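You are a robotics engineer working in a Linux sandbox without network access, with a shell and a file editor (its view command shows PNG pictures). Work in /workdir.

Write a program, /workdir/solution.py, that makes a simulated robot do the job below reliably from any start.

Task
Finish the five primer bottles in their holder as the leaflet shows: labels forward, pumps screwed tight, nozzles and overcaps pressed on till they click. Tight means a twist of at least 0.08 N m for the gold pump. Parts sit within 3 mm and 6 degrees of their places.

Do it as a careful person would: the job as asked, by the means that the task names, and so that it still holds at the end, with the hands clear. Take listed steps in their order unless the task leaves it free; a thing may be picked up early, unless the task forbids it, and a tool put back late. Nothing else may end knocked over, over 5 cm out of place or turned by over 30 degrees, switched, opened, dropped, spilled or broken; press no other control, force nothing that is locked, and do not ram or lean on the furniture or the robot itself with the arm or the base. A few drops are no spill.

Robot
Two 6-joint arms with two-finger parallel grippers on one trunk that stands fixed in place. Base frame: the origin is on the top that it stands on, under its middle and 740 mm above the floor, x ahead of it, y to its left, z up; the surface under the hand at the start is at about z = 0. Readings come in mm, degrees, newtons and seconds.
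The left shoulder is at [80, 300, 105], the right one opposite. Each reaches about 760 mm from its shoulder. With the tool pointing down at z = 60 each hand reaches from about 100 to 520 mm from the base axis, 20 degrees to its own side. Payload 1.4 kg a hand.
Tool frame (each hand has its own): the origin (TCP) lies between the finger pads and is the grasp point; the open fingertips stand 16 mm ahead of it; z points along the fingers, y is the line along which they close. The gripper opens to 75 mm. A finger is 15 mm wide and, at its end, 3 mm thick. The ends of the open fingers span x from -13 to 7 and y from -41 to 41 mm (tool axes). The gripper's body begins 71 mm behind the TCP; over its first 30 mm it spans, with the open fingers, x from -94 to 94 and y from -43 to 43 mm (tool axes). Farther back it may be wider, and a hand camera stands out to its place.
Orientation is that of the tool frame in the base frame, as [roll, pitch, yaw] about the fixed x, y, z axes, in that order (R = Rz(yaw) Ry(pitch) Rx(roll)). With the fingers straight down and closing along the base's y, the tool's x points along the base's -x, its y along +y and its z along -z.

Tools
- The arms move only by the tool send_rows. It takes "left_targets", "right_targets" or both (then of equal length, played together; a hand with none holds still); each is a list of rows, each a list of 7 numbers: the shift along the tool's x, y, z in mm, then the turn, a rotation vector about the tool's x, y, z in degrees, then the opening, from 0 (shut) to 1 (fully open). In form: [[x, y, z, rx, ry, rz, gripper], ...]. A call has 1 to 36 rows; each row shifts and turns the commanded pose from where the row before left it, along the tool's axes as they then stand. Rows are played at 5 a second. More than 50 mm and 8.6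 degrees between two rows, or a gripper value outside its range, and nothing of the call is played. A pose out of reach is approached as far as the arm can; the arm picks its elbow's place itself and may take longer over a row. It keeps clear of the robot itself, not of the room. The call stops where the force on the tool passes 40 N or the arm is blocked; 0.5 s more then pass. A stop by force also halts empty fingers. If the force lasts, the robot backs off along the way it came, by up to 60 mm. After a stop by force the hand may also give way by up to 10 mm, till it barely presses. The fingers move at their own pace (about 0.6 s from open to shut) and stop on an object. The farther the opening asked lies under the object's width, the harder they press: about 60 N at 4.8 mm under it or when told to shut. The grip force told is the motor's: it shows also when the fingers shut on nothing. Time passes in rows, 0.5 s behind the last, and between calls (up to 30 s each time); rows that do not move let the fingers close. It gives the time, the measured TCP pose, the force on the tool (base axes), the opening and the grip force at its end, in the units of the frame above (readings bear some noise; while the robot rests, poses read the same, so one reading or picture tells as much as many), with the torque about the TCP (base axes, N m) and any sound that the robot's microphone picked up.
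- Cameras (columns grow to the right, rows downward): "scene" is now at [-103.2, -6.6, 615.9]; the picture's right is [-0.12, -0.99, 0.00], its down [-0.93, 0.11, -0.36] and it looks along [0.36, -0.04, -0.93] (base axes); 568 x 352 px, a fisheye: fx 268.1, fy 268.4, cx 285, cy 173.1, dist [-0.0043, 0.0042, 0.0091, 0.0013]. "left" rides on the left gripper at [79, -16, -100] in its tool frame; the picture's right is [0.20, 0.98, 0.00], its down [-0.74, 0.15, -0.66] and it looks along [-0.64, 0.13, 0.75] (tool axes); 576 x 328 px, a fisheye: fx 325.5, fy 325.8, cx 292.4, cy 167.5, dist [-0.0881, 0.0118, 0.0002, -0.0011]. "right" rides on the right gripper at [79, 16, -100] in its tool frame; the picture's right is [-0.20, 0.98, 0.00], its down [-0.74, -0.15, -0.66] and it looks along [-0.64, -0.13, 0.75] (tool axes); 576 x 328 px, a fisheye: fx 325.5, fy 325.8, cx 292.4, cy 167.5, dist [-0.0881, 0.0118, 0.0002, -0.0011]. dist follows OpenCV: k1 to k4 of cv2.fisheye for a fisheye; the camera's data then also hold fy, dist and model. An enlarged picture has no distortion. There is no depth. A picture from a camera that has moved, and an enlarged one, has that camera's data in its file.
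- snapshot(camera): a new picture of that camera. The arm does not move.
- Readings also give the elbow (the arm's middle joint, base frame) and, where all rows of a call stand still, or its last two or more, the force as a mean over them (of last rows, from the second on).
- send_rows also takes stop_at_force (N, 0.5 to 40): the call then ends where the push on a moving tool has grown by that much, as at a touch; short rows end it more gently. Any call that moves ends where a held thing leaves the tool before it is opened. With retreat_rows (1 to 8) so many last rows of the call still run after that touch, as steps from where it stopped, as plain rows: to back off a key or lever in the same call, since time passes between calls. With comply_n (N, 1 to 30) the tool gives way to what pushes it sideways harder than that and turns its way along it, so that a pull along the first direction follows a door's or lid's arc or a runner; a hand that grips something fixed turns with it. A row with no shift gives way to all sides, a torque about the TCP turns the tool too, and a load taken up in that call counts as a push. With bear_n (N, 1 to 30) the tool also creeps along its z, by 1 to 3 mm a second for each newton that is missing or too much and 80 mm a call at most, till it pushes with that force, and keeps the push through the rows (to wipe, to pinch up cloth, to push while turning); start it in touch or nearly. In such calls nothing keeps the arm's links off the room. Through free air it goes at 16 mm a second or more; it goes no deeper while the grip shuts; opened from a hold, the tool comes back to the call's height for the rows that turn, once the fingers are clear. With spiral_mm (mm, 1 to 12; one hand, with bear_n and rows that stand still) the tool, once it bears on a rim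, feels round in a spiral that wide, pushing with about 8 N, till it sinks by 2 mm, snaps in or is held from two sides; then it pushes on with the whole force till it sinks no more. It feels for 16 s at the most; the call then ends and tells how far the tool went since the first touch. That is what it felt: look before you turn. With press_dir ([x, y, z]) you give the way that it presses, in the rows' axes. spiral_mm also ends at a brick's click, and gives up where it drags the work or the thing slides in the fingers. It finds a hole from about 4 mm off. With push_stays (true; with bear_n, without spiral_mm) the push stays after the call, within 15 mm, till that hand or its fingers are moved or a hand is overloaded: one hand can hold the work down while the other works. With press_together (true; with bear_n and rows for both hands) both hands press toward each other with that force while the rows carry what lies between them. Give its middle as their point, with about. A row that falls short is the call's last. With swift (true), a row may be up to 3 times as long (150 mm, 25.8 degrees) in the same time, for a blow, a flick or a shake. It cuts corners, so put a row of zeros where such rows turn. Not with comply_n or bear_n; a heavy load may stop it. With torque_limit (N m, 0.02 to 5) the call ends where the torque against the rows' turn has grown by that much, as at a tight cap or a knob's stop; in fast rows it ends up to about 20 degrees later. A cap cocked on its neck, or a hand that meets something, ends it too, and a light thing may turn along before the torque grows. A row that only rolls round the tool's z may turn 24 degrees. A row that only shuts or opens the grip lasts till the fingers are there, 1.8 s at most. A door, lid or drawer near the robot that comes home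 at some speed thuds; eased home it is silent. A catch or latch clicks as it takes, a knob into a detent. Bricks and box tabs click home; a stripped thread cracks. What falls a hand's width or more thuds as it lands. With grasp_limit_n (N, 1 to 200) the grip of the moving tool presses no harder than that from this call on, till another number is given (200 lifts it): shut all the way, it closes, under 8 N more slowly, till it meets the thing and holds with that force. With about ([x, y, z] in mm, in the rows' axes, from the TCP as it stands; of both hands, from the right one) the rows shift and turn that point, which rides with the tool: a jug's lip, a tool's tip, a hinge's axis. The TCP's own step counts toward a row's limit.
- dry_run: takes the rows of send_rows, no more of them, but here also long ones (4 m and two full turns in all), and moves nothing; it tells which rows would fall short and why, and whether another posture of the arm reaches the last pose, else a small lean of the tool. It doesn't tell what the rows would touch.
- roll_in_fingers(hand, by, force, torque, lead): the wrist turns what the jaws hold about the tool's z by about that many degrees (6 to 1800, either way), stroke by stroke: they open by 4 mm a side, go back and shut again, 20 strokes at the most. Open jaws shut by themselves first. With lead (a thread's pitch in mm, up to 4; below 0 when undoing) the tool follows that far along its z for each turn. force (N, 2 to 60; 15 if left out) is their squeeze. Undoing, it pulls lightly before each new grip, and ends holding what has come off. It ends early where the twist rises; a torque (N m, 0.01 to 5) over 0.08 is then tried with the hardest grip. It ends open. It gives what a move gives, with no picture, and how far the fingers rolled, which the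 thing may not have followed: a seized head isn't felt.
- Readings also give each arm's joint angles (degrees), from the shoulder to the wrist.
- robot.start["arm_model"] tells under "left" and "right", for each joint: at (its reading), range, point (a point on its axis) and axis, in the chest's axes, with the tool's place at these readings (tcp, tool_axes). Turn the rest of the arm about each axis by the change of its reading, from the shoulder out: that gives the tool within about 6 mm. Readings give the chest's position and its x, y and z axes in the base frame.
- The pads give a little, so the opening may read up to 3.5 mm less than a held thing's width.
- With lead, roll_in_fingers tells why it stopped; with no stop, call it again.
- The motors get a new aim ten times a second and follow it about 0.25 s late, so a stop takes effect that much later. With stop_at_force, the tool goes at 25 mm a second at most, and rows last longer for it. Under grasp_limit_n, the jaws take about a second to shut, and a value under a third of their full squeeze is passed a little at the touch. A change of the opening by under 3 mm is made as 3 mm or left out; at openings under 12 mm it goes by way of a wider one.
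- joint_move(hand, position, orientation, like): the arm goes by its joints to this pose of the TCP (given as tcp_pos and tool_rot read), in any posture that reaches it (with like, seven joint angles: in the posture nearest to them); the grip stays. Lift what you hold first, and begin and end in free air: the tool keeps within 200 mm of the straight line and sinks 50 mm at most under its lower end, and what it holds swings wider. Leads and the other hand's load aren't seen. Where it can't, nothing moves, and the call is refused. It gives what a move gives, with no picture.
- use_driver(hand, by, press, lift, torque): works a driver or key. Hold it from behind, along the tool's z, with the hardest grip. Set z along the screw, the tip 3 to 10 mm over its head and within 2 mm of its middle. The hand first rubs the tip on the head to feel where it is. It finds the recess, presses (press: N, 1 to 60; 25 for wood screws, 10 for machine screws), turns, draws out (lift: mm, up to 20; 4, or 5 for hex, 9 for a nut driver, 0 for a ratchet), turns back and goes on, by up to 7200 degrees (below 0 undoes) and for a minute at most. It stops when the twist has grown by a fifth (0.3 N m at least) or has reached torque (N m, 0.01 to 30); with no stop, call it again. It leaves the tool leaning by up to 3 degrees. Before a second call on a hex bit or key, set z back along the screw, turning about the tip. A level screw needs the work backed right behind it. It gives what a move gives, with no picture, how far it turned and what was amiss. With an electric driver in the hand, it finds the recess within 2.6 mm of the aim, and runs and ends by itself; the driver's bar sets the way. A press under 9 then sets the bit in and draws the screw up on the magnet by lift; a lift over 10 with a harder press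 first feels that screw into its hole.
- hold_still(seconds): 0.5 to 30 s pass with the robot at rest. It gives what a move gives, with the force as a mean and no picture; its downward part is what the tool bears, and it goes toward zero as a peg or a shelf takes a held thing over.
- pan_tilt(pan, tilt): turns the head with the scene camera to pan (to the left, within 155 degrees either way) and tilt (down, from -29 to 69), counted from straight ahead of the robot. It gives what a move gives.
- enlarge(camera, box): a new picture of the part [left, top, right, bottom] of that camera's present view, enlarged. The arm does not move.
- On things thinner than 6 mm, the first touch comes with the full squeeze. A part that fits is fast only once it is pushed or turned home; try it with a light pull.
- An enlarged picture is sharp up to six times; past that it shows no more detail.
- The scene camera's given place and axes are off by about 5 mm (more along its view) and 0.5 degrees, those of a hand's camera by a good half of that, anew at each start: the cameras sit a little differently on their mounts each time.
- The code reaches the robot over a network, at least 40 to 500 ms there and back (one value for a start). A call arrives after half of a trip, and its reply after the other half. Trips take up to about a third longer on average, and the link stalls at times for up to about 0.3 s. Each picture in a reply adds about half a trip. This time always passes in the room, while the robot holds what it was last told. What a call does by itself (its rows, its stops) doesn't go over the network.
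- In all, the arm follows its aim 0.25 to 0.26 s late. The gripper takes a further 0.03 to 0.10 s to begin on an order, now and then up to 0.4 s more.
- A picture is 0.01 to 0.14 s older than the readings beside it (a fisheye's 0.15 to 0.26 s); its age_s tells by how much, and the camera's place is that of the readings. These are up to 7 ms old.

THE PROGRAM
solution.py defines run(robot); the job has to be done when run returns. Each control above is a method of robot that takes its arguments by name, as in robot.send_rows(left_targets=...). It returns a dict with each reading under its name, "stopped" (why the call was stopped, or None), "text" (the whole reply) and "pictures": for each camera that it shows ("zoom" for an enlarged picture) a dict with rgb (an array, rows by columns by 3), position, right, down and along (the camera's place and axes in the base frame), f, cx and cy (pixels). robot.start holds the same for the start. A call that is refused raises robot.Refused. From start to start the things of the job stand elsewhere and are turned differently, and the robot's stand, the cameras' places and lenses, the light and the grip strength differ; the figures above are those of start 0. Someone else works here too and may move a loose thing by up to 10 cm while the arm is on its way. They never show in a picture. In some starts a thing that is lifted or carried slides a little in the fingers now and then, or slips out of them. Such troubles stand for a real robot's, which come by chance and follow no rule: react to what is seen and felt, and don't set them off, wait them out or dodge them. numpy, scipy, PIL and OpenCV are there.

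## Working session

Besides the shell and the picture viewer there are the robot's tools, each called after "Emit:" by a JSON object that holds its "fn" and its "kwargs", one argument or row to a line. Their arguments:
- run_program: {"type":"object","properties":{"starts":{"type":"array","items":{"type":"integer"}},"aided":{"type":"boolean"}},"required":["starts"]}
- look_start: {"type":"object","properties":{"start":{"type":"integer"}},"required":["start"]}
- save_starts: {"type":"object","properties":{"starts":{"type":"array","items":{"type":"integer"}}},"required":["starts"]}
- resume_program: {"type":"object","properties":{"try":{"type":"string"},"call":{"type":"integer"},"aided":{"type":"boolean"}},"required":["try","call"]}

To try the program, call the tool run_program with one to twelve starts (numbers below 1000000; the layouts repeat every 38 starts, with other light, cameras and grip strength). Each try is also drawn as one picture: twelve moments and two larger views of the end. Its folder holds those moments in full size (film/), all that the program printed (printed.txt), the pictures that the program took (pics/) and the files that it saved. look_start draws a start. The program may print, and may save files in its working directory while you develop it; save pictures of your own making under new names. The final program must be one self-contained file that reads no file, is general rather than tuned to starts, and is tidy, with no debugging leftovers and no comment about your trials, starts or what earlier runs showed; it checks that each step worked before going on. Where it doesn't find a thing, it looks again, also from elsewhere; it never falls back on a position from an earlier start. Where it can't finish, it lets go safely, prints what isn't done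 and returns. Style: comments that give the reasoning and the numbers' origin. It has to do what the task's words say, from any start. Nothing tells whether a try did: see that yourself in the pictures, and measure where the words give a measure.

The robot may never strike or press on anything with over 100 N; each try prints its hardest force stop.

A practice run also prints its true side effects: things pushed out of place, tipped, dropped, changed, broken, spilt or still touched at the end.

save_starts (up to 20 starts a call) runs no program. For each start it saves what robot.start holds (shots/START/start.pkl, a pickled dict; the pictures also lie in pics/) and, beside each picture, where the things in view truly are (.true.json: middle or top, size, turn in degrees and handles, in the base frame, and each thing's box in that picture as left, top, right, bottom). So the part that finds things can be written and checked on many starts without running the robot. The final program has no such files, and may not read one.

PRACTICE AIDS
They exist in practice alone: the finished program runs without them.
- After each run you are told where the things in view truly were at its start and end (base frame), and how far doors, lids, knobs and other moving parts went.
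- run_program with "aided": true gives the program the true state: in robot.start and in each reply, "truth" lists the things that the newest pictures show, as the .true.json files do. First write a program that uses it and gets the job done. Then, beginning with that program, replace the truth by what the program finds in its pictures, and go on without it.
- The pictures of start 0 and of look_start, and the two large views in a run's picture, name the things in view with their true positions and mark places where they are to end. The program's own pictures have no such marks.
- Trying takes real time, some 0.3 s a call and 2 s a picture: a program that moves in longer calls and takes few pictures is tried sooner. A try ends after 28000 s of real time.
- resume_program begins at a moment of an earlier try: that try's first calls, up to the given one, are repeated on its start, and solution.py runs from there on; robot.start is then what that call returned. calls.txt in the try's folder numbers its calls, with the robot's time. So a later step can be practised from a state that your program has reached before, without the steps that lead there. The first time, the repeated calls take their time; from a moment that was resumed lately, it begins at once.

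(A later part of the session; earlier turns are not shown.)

Emit:
{"fn": "run_program", "kwargs": {
  "starts": [172,237,391,505]
}}

```text
start 172: the program ran to its end; ended at 1950 s after 1140 calls; force stops 0; side effects: none; picture: runs/060_start172/film.png
truly, at the start (base frame, mm): green primer bottle middle [102.0, -94.0, 38.0], turned -39.0 degrees; yellow primer bottle middle [349.0, 25.0, 38.0], turned 130.0 degrees; orange primer bottle middle [251.0, 205.0, 38.0], turned -149.0 degrees; pink primer bottle middle [460.0, -136.0, 38.0], turned -6.0 degrees; purple primer bottle middle [245.0, -133.0, 38.0], turned -158.0 degrees; gold pump middle [382.0, -161.0, 12.0], turned -40.0 degrees; round overcap middle [188.0, -229.0, 15.0], turned -156.0 degrees; gold pump middle [362.0, -556.0, 12.0], turned -146.0 degrees; white nozzle middle [375.0, -30.0, 7.0], turned -60.0 degrees; round overcap middle [104.0, -493.0, 15.0], turned 145.0 degrees; gold pump middle [356.0, -373.0, 12.0], turned 179.0 degrees; round overcap middle [475.0, -644.0, 15.0], turned 65.0 degrees; gold pump middle [556.0, -531.0, 12.0], turned 59.0 degrees; white nozzle middle [235.0, -525.0, 7.0], turned 149.0 degrees; round overcap middle [433.0, -386.0, 15.0], turned -5.0 degrees; gold pump middle [551.0, -478.0, 12.0], turned 88.0 degrees
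truly, at the end (base frame, mm): green primer bottle middle [301.0, -80.0, 44.0], turned -89.0 degrees; yellow primer bottle middle [300.0, -140.0, 44.0], turned 90.0 degrees; orange primer bottle middle [301.0, -200.0, 44.0], turned -89.0 degrees; pink primer bottle middle [301.0, -260.0, 44.0], turned 90.0 degrees; purple primer bottle middle [301.0, -320.0, 44.0], turned 90.0 degrees; gold pump middle [301.0, -80.0, 60.0], turned -147.0 degrees; round overcap middle [301.0, -80.0, 101.0], turned -85.0 degrees; gold pump middle [301.0, -320.0, 60.0], turned -161.0 degrees; white nozzle middle [300.0, -140.0, 103.0], turned -58.0 degrees; round overcap middle [301.0, -200.0, 101.0], turned -80.0 degrees; gold pump middle [301.0, -200.0, 60.0], turned 161.0 degrees; round overcap middle [301.0, -320.0, 101.0], turned -148.0 degrees; gold pump middle [300.0, -140.0, 60.0], turned -173.0 degrees; round overcap middle [300.0, -140.0, 101.0], turned -59.0 degrees; gold pump middle [301.0, -260.0, 60.0], turned 169.0 degrees; round overcap middle [301.0, -260.0, 101.0], turned 92.0 degrees
Looking again, as the overcap is not where it should be.
All five bottles are finished.

start 237: the program ran to its end; ended at 2126 s after 1184 calls; force stops 0; side effects: none; picture: runs/060_start237/film.png
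truly, at the start (base frame, mm): green primer bottle middle [284.0, 303.0, 38.0], turned -67.0 degrees; yellow primer bottle middle [370.0, 26.0, 38.0], turned 109.0 degrees; orange primer bottle middle [175.0, 239.0, 38.0], turned 61.0 degrees; pink primer bottle middle [411.0, 351.0, 38.0], turned 24.0 degrees; purple primer bottle middle [285.0, 412.0, 38.0], turned -178.0 degrees; gold pump middle [291.0, -332.0, 12.0], turned -179.0 degrees; white nozzle middle [453.0, 203.0, 7.0], turned 116.0 degrees; round overcap middle [427.0, -123.0, 15.0], turned 38.0 degrees; gold pump middle [213.0, -135.0, 12.0], turned 126.0 degrees; round overcap middle [470.0, -306.0, 15.0], turned 38.0 degrees; gold pump middle [257.0, -15.0, 13.0], turned 0.0 degrees; white nozzle middle [494.0, 21.0, 7.0], turned 129.0 degrees; round overcap middle [401.0, -256.0, 15.0], turned -71.0 degrees; gold pump middle [214.0, -343.0, 12.0], turned -147.0 degrees; round overcap middle [461.0, -36.0, 15.0], turned -49.0 degrees; gold pump middle [364.0, -374.0, 13.0], turned -35.0 degrees
truly, at the end (base frame, mm): green primer bottle middle [301.0, 170.0, 44.0], turned -90.0 degrees; yellow primer bottle middle [301.0, 110.0, 44.0], turned 90.0 degrees; orange primer bottle middle [301.0, 51.0, 44.0], turned 90.0 degrees; pink primer bottle middle [301.0, -10.0, 44.0], turned -90.0 degrees; purple primer bottle middle [302.0, -70.0, 44.0], turned 90.0 degrees; gold pump middle [301.0, 51.0, 60.0], turned 158.0 degrees; white nozzle middle [301.0, 170.0, 103.0], turned -1.0 degrees; round overcap middle [301.0, 110.0, 101.0], turned 37.0 degrees; round overcap middle [302.0, -70.0, 101.0], turned 87.0 degrees; white nozzle middle [301.0, -10.0, 103.0], turned 127.0 degrees; round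 overcap middle [301.0, 51.0, 101.0], turned -79.0 degrees; gold pump middle [301.0, -10.0, 60.0], turned -155.0 degrees; round overcap middle [301.0, 170.0, 101.0], turned 15.0 degrees; gold pump middle [302.0, -70.0, 60.0], turned 162.0 degrees; round overcap middle [301.0, -10.0, 101.0], turned 163.0 degrees; side panel middle [266.0, -510.0, 38.0], turned -90.0 degrees
Looking again, as the overcap is not where it should be.
All five bottles are finished.

start 391: the program ran to its end; ended at 1763 s after 1055 calls; force stops 0; side effects: none; picture: runs/060_start391/film.png
truly, at the start (base frame, mm): green primer bottle middle [317.0, 446.0, 38.0], turned 74.0 degrees; yellow primer bottle middle [192.0, 420.0, 38.0], turned 139.0 degrees; orange primer bottle middle [278.0, 552.0, 38.0], turned 38.0 degrees; pink primer bottle middle [157.0, 285.0, 38.0], turned 58.0 degrees; purple primer bottle middle [424.0, 161.0, 38.0], turned -161.0 degrees; gold pump middle [581.0, -22.0, 12.0], turned -105.0 degrees; white nozzle middle [371.0, 167.0, 7.0], turned 157.0 degrees; round overcap middle [104.0, -15.0, 15.0], turned -36.0 degrees; gold pump middle [99.0, -76.0, 12.0], turned 140.0 degrees; round overcap middle [202.0, -129.0, 15.0], turned 70.0 degrees; gold pump middle [341.0, -3.0, 12.0], turned 85.0 degrees; white nozzle middle [406.0, 4.0, 7.0], turned -90.0 degrees; round overcap middle [637.0, -16.0, 15.0], turned -132.0 degrees; gold pump middle [408.0, 209.0, 12.0], turned 75.0 degrees; white nozzle middle [157.0, 23.0, 7.0], turned -55.0 degrees; round overcap middle [394.0, 81.0, 15.0], turned -7.0 degrees
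truly, at the end (base frame, mm): green primer bottle middle [301.0, 320.0, 44.0], turned 91.0 degrees; yellow primer bottle middle [301.0, 260.0, 44.0], turned 90.0 degrees; orange primer bottle middle [302.0, 201.0, 44.0], turned -90.0 degrees; pink primer bottle middle [301.0, 140.0, 44.0], turned -88.0 degrees; purple primer bottle middle [302.0, 79.0, 44.0], turned 90.0 degrees; gold pump middle [301.0, 140.0, 60.0], turned -176.0 degrees; white nozzle middle [301.0, 260.0, 103.0], turned 154.0 degrees; round overcap middle [302.0, 201.0, 101.0], turned 144.0 degrees; gold pump middle [302.0, 79.0, 60.0], turned 172.0 degrees; round overcap middle [302.0, 79.0, 101.0], turned 88.0 degrees; gold pump middle [301.0, 260.0, 60.0], turned -166.0 degrees; white nozzle middle [302.0, 80.0, 103.0], turned -88.0 degrees; round overcap middle [301.0, 140.0, 101.0], turned -106.0 degrees; gold pump middle [301.0, 320.0, 60.0], turned 143.0 degrees; round overcap middle [301.0, 260.0, 101.0], turned 76.0 degrees; gold pump middle [302.0, 201.0, 60.0], turned -158.0 degrees
All five bottles are finished.

start 505: the program ran to its end; ended at 4310 s after 2726 calls; force stops 0; side effects: none; picture: runs/060_start505/film.png
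truly, at the start (base frame, mm): green primer bottle middle [317.0, 446.0, 38.0], turned 74.0 degrees; yellow primer bottle middle [192.0, 420.0, 38.0], turned 139.0 degrees; orange primer bottle middle [278.0, 552.0, 38.0], turned 38.0 degrees; pink primer bottle middle [157.0, 285.0, 38.0], turned 58.0 degrees; purple primer bottle middle [424.0, 161.0, 38.0], turned -161.0 degrees; gold pump middle [581.0, -22.0, 12.0], turned -105.0 degrees; white nozzle middle [371.0, 167.0, 7.0], turned 157.0 degrees; round overcap middle [104.0, -15.0, 15.0], turned -36.0 degrees; gold pump middle [99.0, -76.0, 12.0], turned 140.0 degrees; round overcap middle [202.0, -129.0, 15.0], turned 70.0 degrees; gold pump middle [341.0, -3.0, 12.0], turned 85.0 degrees; white nozzle middle [406.0, 4.0, 7.0], turned -90.0 degrees; round overcap middle [637.0, -16.0, 15.0], turned -132.0 degrees; gold pump middle [408.0, 209.0, 12.0], turned 75.0 degrees; white nozzle middle [157.0, 23.0, 7.0], turned -55.0 degrees; round overcap middle [394.0, 81.0, 15.0], turned -7.0 degrees
truly, at the end (base frame, mm): green primer bottle middle [301.0, 320.0, 44.0], turned 91.0 degrees; yellow primer bottle middle [302.0, 260.0, 44.0], turned 90.0 degrees; orange primer bottle middle [301.0, 200.0, 44.0], turned -90.0 degrees; pink primer bottle middle [301.0, 140.0, 44.0], turned 90.0 degrees; purple primer bottle middle [302.0, 79.0, 44.0], turned 90.0 degrees; gold pump middle [301.0, 140.0, 60.0], turned 168.0 degrees; white nozzle middle [302.0, 260.0, 103.0], turned 158.0 degrees; round overcap middle [301.0, 200.0, 101.0], turned 23.0 degrees; gold pump middle [302.0, 79.0, 60.0], turned 169.0 degrees; round overcap middle [302.0, 79.0, 101.0], turned 136.0 degrees; gold pump middle [302.0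, 260.0, 60.0], turned -165.0 degrees; white nozzle middle [302.0, 80.0, 103.0], turned -70.0 degrees; round overcap middle [637.0, -16.0, 15.0], turned -132.0 degrees; gold pump middle [301.0, 320.0, 60.0], turned -19.0 degrees; round overcap middle [302.0, 260.0, 101.0], turned 66.0 degrees; gold pump middle [301.0, 200.0, 60.0], turned -158.0 degrees
Looking again, as the pump is not where it should be.
Looking again, as the pump is not where it should be.
Looking again, as the overcap is not where it should be.
Looking again, as the overcap is not where it should be.
Looking again, as the overcap is not where it should be.
Looking again, as the overcap is not where it should be.
Looking again, as the overcap is not where it should be.
Looking again, as the overcap is not where it should be.
Looking again, as the overcap is not where it should be.
Looking again, as the overcap is not where it should be.
Looking again, as the overcap is not where it should be.
Looking again, as the overcap is not where it should be.
Looking again, as the overcap is not where it should be.
Looking again, as the overcap is not where it should be.
Looking again, as the overcap is not where it should be.
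Not done: the pink bottle has no overcap.
```

```bash
cd /workdir; python -c "
import cv2,numpy as np
ims=[cv2.imread(f'runs/060_start{s}/film.png')[600:1000,0:640] for s in (172,237,391,505)]
o=np.vstack([np.hstack(ims[:2]),np.hstack(ims[2:])]); cv2.imwrite('pics/b.png',o)
"; cat dev/t80.py; cat dev/t89.py; grep -n "pan_tilt" runs/060_start505/calls.txt | awk -F'[: ]' '{printf "%s ",$2}'
```

```text
from core import *
import json,glob,os,sys
run=sys.argv[1]; P=np.array([float(x) for x in sys.argv[2:5]]); tiles=[]; n=0; H=0
for j in sorted(glob.glob(f'/workdir/runs/{run}/pics/*zoom.json'),key=lambda j:int(os.path.basename(j).split('_')[0])):
    d=json.load(open(j)); T=camera_pose(d); l=apply(inv(T),P); k=int(os.path.basename(j).split('_')[0])
    head=T[0,3]<-50 and T[2,3]>550; n+=not head and k>1150
    if l[2]<20: continue
    px=d['f']*l[:2]/l[2]+(d['cx'],d['cy']); im=cv2.imread(j[:-4]+'png'); h,w=im.shape[:2]
    if not(0<px[0]<w and 0<px[1]<h): continue
    if head:
        H+=1
        if H>3: continue
    r=int(70*d['f']/l[2]); c=cv2.getRectSubPix(im,(2*r,2*r),tuple(map(float,px))); c=cv2.resize(c,(200,200))
    cv2.putText(c,f'{k} {"H" if head else ""} d{l[2]:.0f}',(2,14),0,.5,(0,255,255),1); tiles.append(c)
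print(len(tiles),'hand looks',n)
tiles=tiles[:24]; tiles+=[np.zeros_like(tiles[0])]*(-len(tiles)%6)
cv2.imwrite('/workdir/pics/a.png',np.vstack([np.hstack(tiles[i:i+6]) for i in range(0,len(tiles),6)]))
from core import *
import json,glob,os,sys
run=sys.argv[1]; lo,hi=int(sys.argv[2]),int(sys.argv[3]); d=f'/workdir/runs/{run}/'
calls=[l.split() for l in open(d+'calls.txt')]; E=[int(l[0]) for l in calls if l[-1]=='enlarge']
J=sorted(glob.glob(d+'pics/*zoom.json'),key=lambda j:int(os.path.basename(j).split('_')[0])); assert len(E)==len(J),(len(E),len(J))
tiles=[]; W=int(sys.argv[4]) if len(sys.argv)>4 else 300
for n,j in zip(E,J):
    q=json.load(open(j)); T=camera_pose(q)
    if lo<=n<=hi and not(T[0,3]<-50 and T[2,3]>550):
        im=cv2.imread(j[:-4]+'png'); r=T[:3,:3]@np.array([(im.shape[1]/2-q['cx'])/q['f'],(im.shape[0]/2-q['cy'])/q['f'],1]); c=T[:3,3]+r*(10-T[2,3])/r[2]
        im=cv2.resize(im,(W,W)); cv2.putText(im,f'{n}/{os.path.basename(j)[:-10]} {c[0]:.0f},{c[1]:.0f}',(2,14),0,.5,(0,255,255),1); tiles.append(im)
print(len(tiles)); C=1500//W; tiles=tiles[:C*(1300//W)]; tiles+=[np.zeros_like(tiles[0])]*(-len(tiles)%C)
cv2.imwrite('/workdir/pics/a.png',np.vstack([np.hstack(tiles[i:i+C]) for i in range(0,len(tiles),C)]))
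2 5 8 11 80 84 88 92 303 306 309 312 315 326 330 334 338 691 695 699 703 1095 1099 1103 1107 1119 1123 1127 1131 1143 1147 1151 1155 1301 1305 1309 1313 1457 1461 1465 1469 1610 1614 1618 1622 1766 1770 1774 1778 1930 1934 1938 1942 2097 2101 2105 2109 2233 2237 2241 2245 2388 2392 2396 2400 2552 2556 2560 2564 2712 2715 2718 2721 2724 
```

View /workdir/pics/b.png

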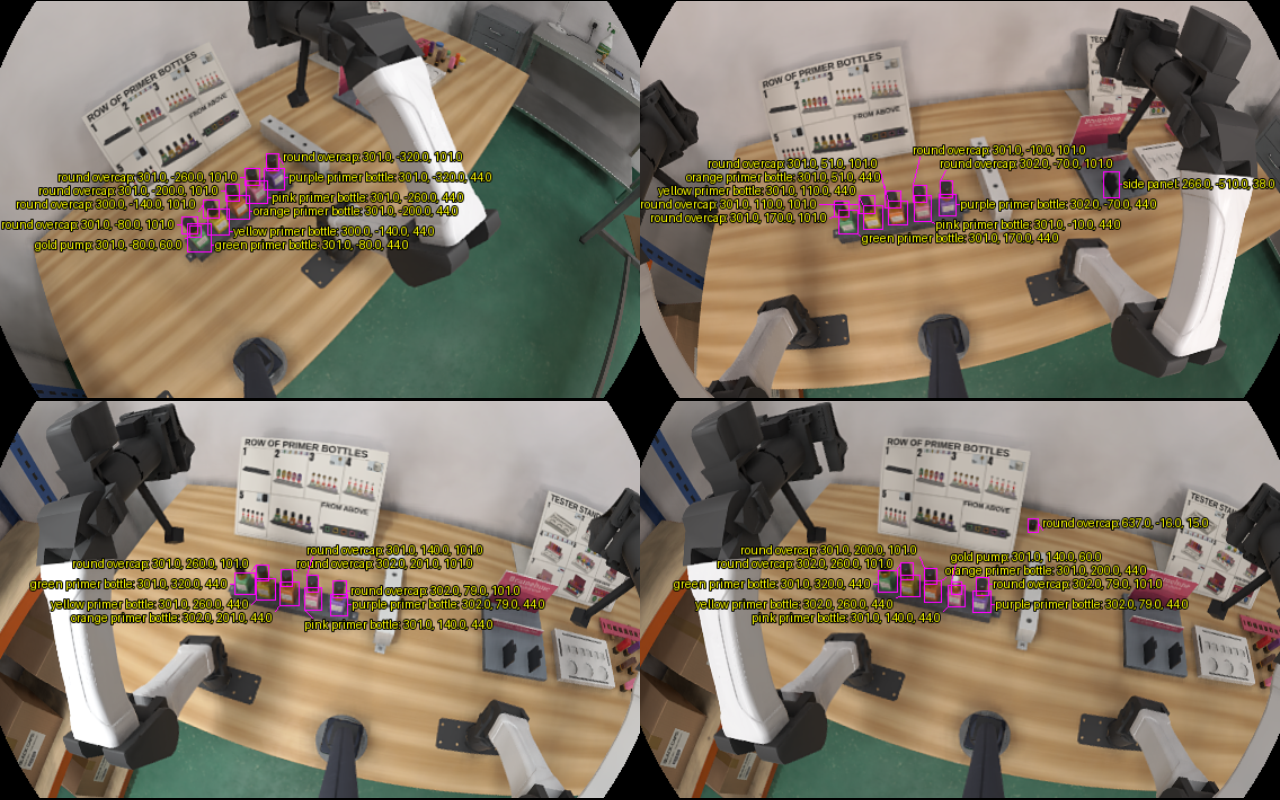

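```bash
cd /workdir/dev; python t80.py 060_start505 637 -16 15; cp ../pics/a.png ../pics/b.png; python t89.py 060_start505 1090 1320 214; grep -n "is not where it should be" -B45 -A12 ../solution.py
```

```text
109 hand looks 328
36
1899-    for arm in arms:
1900-        options = [(group, grip) for grip in GRIPS[part.kind] for group in grasps(arm, part, grip)]
1901-        for group, grip in sorted(options, key=lambda option: -option[0][0][0])[:14 if part.kind == "pump" else 30]:
1902-            for placing, pose in rests(arm, part, grip, group[0][1], spots):
1903-                tool = pose @ inv(group[0][1])
1904-                moves += [Move(jointly(score, placing), arm, part, grip, hold, tool @ hold, None)
1905-                          for score, hold in group[:5]]
1906-    return moves
1907-
1908-
1909-def righting(arms, part, lying, known):
1910-    """The score of the best move that would stand the part up if it lay so; known keeps what has been worked out."""
1911-    best, grip = 0.0, GRIPS[part.kind][0]
1912-    for arm in arms:
1913-        for score, hold in (group[0] for group in grasps(arm, lying, grip, [part])):
1914-            key = (arm, "up", *np.round(hold[:3, 2], 2))
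1915-            if key not in known:
1916-                placings = rests(arm, part, grip, hold, free_spots(arm.rig))
1917-                known[key] = max((placing for placing, pose in placings if pose[2, 2] > 0.8), default=0.0)
1918-            best = max(best, min(score, known[key]))
1919-    return best
1920-
1921-
1922-def come_to_rest(part, pose):
1923-    """The part as it will stand or lie once it is let go in that pose."""
1924-    axis = pose[:3, 2] * ((0, 0, 1) if abs(pose[2, 2]) > 0.7 else (1, 1, 0))
1925-    resting = part.at(aligned(pose, axis, apply(pose, part.local_middle)))
1926-    return resting.at(raised(resting.pose, -resting.corners()[:, 2].min()))
1927-
1928-
1929-# ======================================================================================
1930-# Taking a part and putting it down
1931-# ======================================================================================
1932-
1933-def look_at(arm, point, radius=62.0):
1934-    """A close view; a field of this size is still sharp, yet does not resolve the glossy rims."""
1935-    return arm.rig.look(arm, around(point, radius))
1936-
1937-
1938-def measure(view, thing, others, reach, spread, twists=(0.0,), pivot=None):
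1939-    """A thing's pose in a view, if it lies within reach mm of where it was thought to be."""
1940-    starts = (thing.pose, locate(view, thing, others, reach, twists))
1941-    fit = max((Fit([view], thing, others, spread, reach=7, pivot=pivot, start=start) for start in starts),
1942-              key=lambda each: each.score)
1943-    if fit.score < 0.55 or fit.count < 25 or fit.seen < 0.2 * (thing.kind in KINDS):
1944:        raise Trouble(f"the {thing.kind} is not where it should be")
1945-    return fit.pose
1946-
1947-
1948-def remeasure(view, part, others, reach):
1949-    """Measure a loose part anew. The bench fixes its height and tilt."""
1950-    twists = (0, -7, 7) if part.kind in COLOURS or not stands(part) else (0,)
1951-    on_bench = part.corners()[:, 2].min() < 4 and not 0.1 < abs(part.axis[2]) < 0.99
1952-    rest = (0.7, 0.4, 0.4) if on_bench else (3, 4, 4)
1953-    part.pose = measure(view, part, others, reach, (reach, reach, *rest, 8), twists)
1954-
1955-
1956-def inspect(arm, part):
```

View /workdir/pics/b.png

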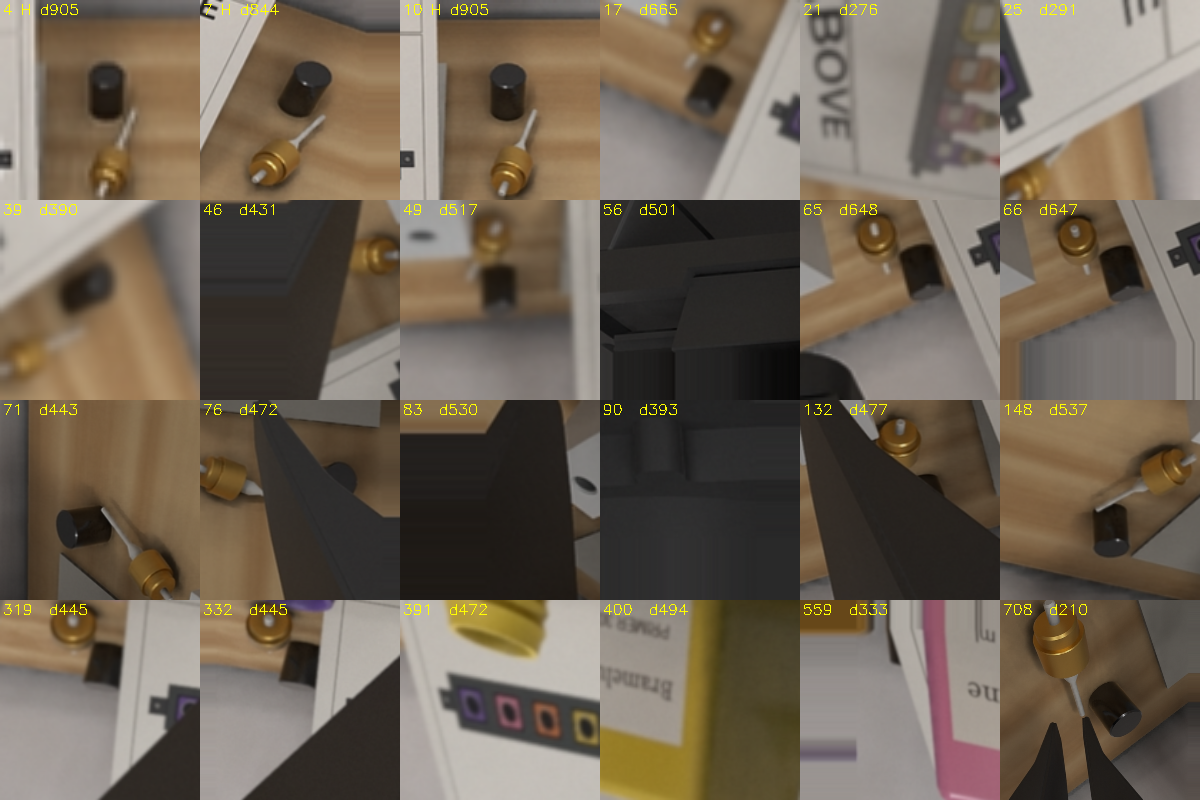

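View /workdir/pics/a.png

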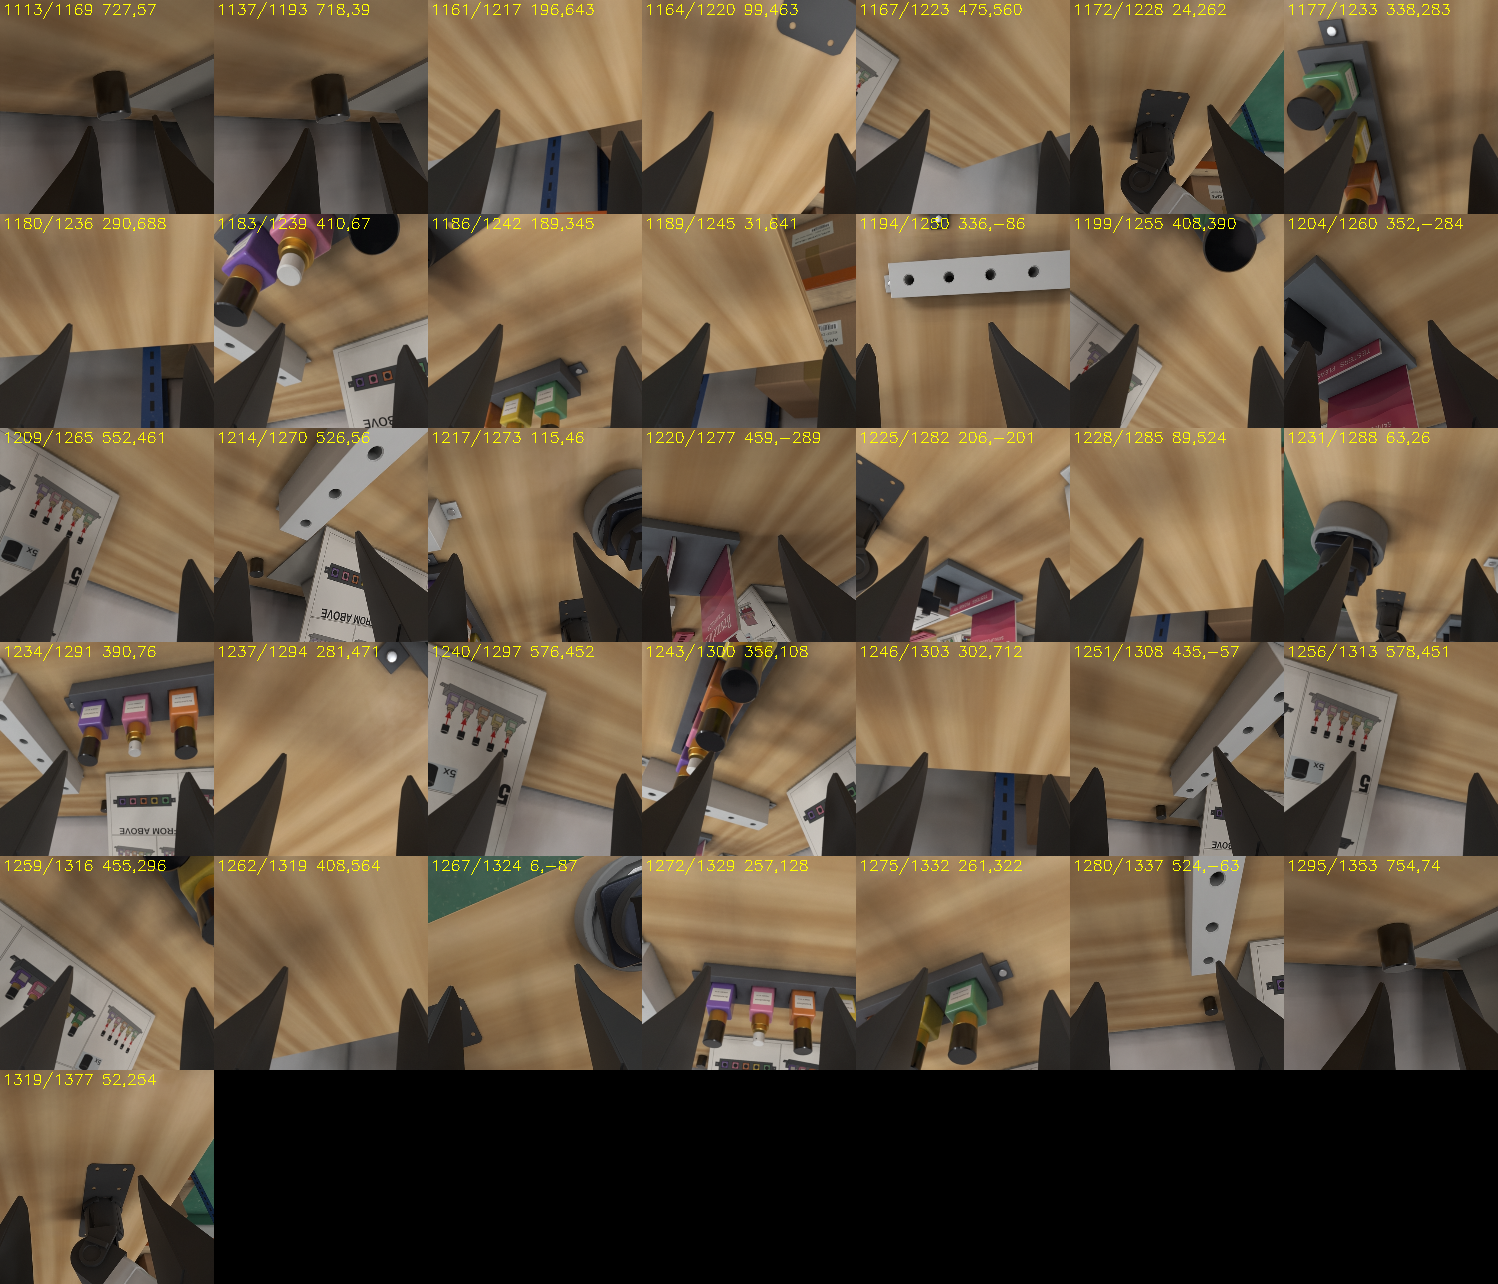

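```bash
cd /workdir/dev; sed -n 1956,2085p ../solution.py; grep -n "^class Fit\b\|^class Fit:\|^def locate\|^class View\|^def colour\|^class Thing" ../solution.py
```

```text
def inspect(arm, part):
    """Measure the part with the hand's camera, and also those that the fingers have to pass."""
    view = look_at(arm, part.middle, 74)
    others = arm.rig.besides(part)
    try:
        remeasure(view, part, others, 12.0)
    except Trouble:  # it may have been pushed, or rest otherwise than it seemed from afar
        found = [each for odd in (False, True) for each in find_parts([view], {part.kind: 1}, others, odd)]
        if found:
            part.pose, part.ends_known = max(found, key=lambda each: each.quality).pose, False
        remeasure(view, part, others, 4.0 if found else 36.0)
    tell_way_round(view, part, others)
    for other in others:
        if other.kind in KINDS and other.distance(apply(part.pose, part.skin)).min() < 35:
            with contextlib.suppress(Trouble):
                remeasure(view, other, arm.rig.besides(other), 4.0)


def slid_poses(view, part, others, axes, pivot):
    """The likeliest few poses of a part that may have slid and swung between the pads."""
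    slides, found = np.array([(x, 0, z) for x in range(-16, 17) for z in range(-8, 23)]) @ axes.T, []
    for tilt in range(-48, 49, 4):
        guess = part.at(moved(part.pose, np.r_[0, 0, 0, tilt * axes[:, 1]], pivot))
        outline = Outline(view, guess, others, count=120, plain=True)
        if len(outline.points) > 10:
            scores = outline.agreement(view.project(outline.points[:, None] + slides) - outline.pixels[:, None])
            found.append((scores.max(), shift(*slides[scores.argmax()]) @ guess.pose))
    return [pose for _, pose in sorted(found, key=lambda each: -each[0])[:6]]


def measure_hold(arm, view):
    """Measure how the held part sits. The pads centre it and keep it square to them, but it may slide."""
    part, axes = arm.held, arm.pose[:3, :3]
    pivot, others = part.point(arm.grip.height), arm.rig.besides(part)

    def fitted(pose, spread):
        return Fit([view], part.at(pose), others, spread, reach=7, axes=axes, pivot=pivot, plain=True)

    fit = fitted(part.pose, (1.5, 0.3, 1.5, 0.7, 3, 1.5))
    if (not fit.count or in_sight(view.eye, apply(part.pose, part.skin), others).mean() < 0.4) and holds(arm, arm.grip):
        return  # something stands before it; it is measured again before it is let go
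    if fit.score < 0.9:
        # The wide search may find something by chance, so it has to match clearly better.
        fits = [fitted(pose, (2, 0.3, 2, 0.7, 4, 1.5)) for pose in slid_poses(view, part, others, axes, pivot)]
        fit = max([fit] + fits, key=lambda each: each.score - 0.06 * (each is not fit))
    if fit.score < 0.65:
        raise Trouble(f"the {part.kind} is not in the fingers as it should be")
    part.pose, arm.hold = fit.pose, inv(arm.pose) @ fit.pose


def holds(arm, grip):
    """The pads give a little, so the opening reads up to 3.5 mm less than the part's width."""
    return max(grip.width - 4.5, 1.0) < arm.width < grip.width + 1.5


def vantage(move):
    """The tool's pose from which to measure the part: right before the grasp or, if it is hidden there, near that."""
    arm, part, T = move.arm, move.part, move.part.pose @ inv(move.hold)
    points, others = apply(part.pose, part.skin), arm.rig.besides(part)
    best, most = None, 0.25
    for yaw, swing in sorted(itertools.product(range(-180, 180, 30), range(-60, 61, 20)), key=norm):
        pose = moved(T, (0, 0, 0, 0, 0, yaw), T[:3, 3]) @ turn("y", swing)
        pose = drawn_back(pose, HOVER + min(norm((yaw, swing)), 60))
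        if yaw == swing == 0 or rate(arm, [pose[None]], move.grip.opening)[0] > 3:
            shown = in_sight((pose @ arm.mount)[:3, 3], points, others).mean()
            if shown > 0.6:
                return pose
            if shown > most:
                best, most = pose, shown + 0.1
    if best is None:
        raise NoWay(f"the {part.kind} is hidden from all sides")
    return best


def approach(moves):
    """Bring the hand before the part for the first of these moves that the arm can make. Gives that, or None."""
    failed = collections.defaultdict(list)
    for move in moves:
        arm, T = move.arm, move.part.pose @ inv(move.hold)
        if len(failed[arm]) < 40 and not any(abs(arm.inverse(T) - q).max() < 7 for q in failed[arm]):
            take_turn(arm)
            arm.opening = move.grip.opening
            try:
                travel(arm, arm.inverse(vantage(move)), onward=[drawn_back(T, HOVER), drawn_back(T, -3)])
                return move
            except NoWay:
                failed[arm].append(arm.inverse(T))
    return None


def grasp(move):
    """Go in from before the part, and shut the fingers on it."""
    arm, part, grip = move.arm, move.part, move.grip
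    T = part.pose @ inv(move.hold)
    if norm(twist_of(inv(arm.pose) @ T)[3:]) > 15:
        travel(arm, arm.inverse(drawn_back(T, HOVER)))
    steer(arm, drawn_back(T, 35), 1.5)
    steer(arm, T, 0.8)
    set_opening(arm, 0.0, grasp_limit_n=grip.squeeze)
    if not holds(arm, grip):
        raise Trouble(f"the fingers did not get hold of the {part.kind}")
    hold = inv(arm.pose) @ part.pose
    hold[1, 3] -= apply(hold, (0, 0, grip.height))[1]
    arm.held, arm.grip, arm.hold = part, grip, aligned(hold, hold[:3, 2] * (1, 0, 1), apply(hold, (0, 0, grip.height)))


def still_suits(move):
    """Measure the part from close by, and tell whether the move can be made as planned."""
    arm, part = move.arm, move.part
    believed = part.at(part.pose)
    inspect(arm, part)
    if 6 < norm(part.middle - believed.middle) < 15:
        steer(arm, shift(*part.middle - believed.middle) @ arm.pose, 3.0)
        inspect(arm, part)
    change = motion_between(believed.pose, part.pose, believed.middle)
    return (norm(change[:3]) < 15 and norm(change[3:]) < 60
            and rate_grasps(arm, part, move.grip, (part.pose @ inv(move.hold))[None])[0] > -1)


def pick(move):
    arm = move.arm
    grasp(move)
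    find_aim(arm)
    go_through(arm, line(arm.pose, arm.forward(reachable(arm, lifted(arm, arm.pose))), 10.0))
    measure_hold(arm, look_at(arm, move.part.middle))


def let_go(arm, height):
    """Open a little and draw back straight up."""
    opening, arm.held = min(arm.width + 12, FULL_OPENING), None
203:class Thing:
265:def colour_tables():
315:class View:
504:class Fit:
1162:def locate(view, thing, others, reach, twists=(0.0,)):
```

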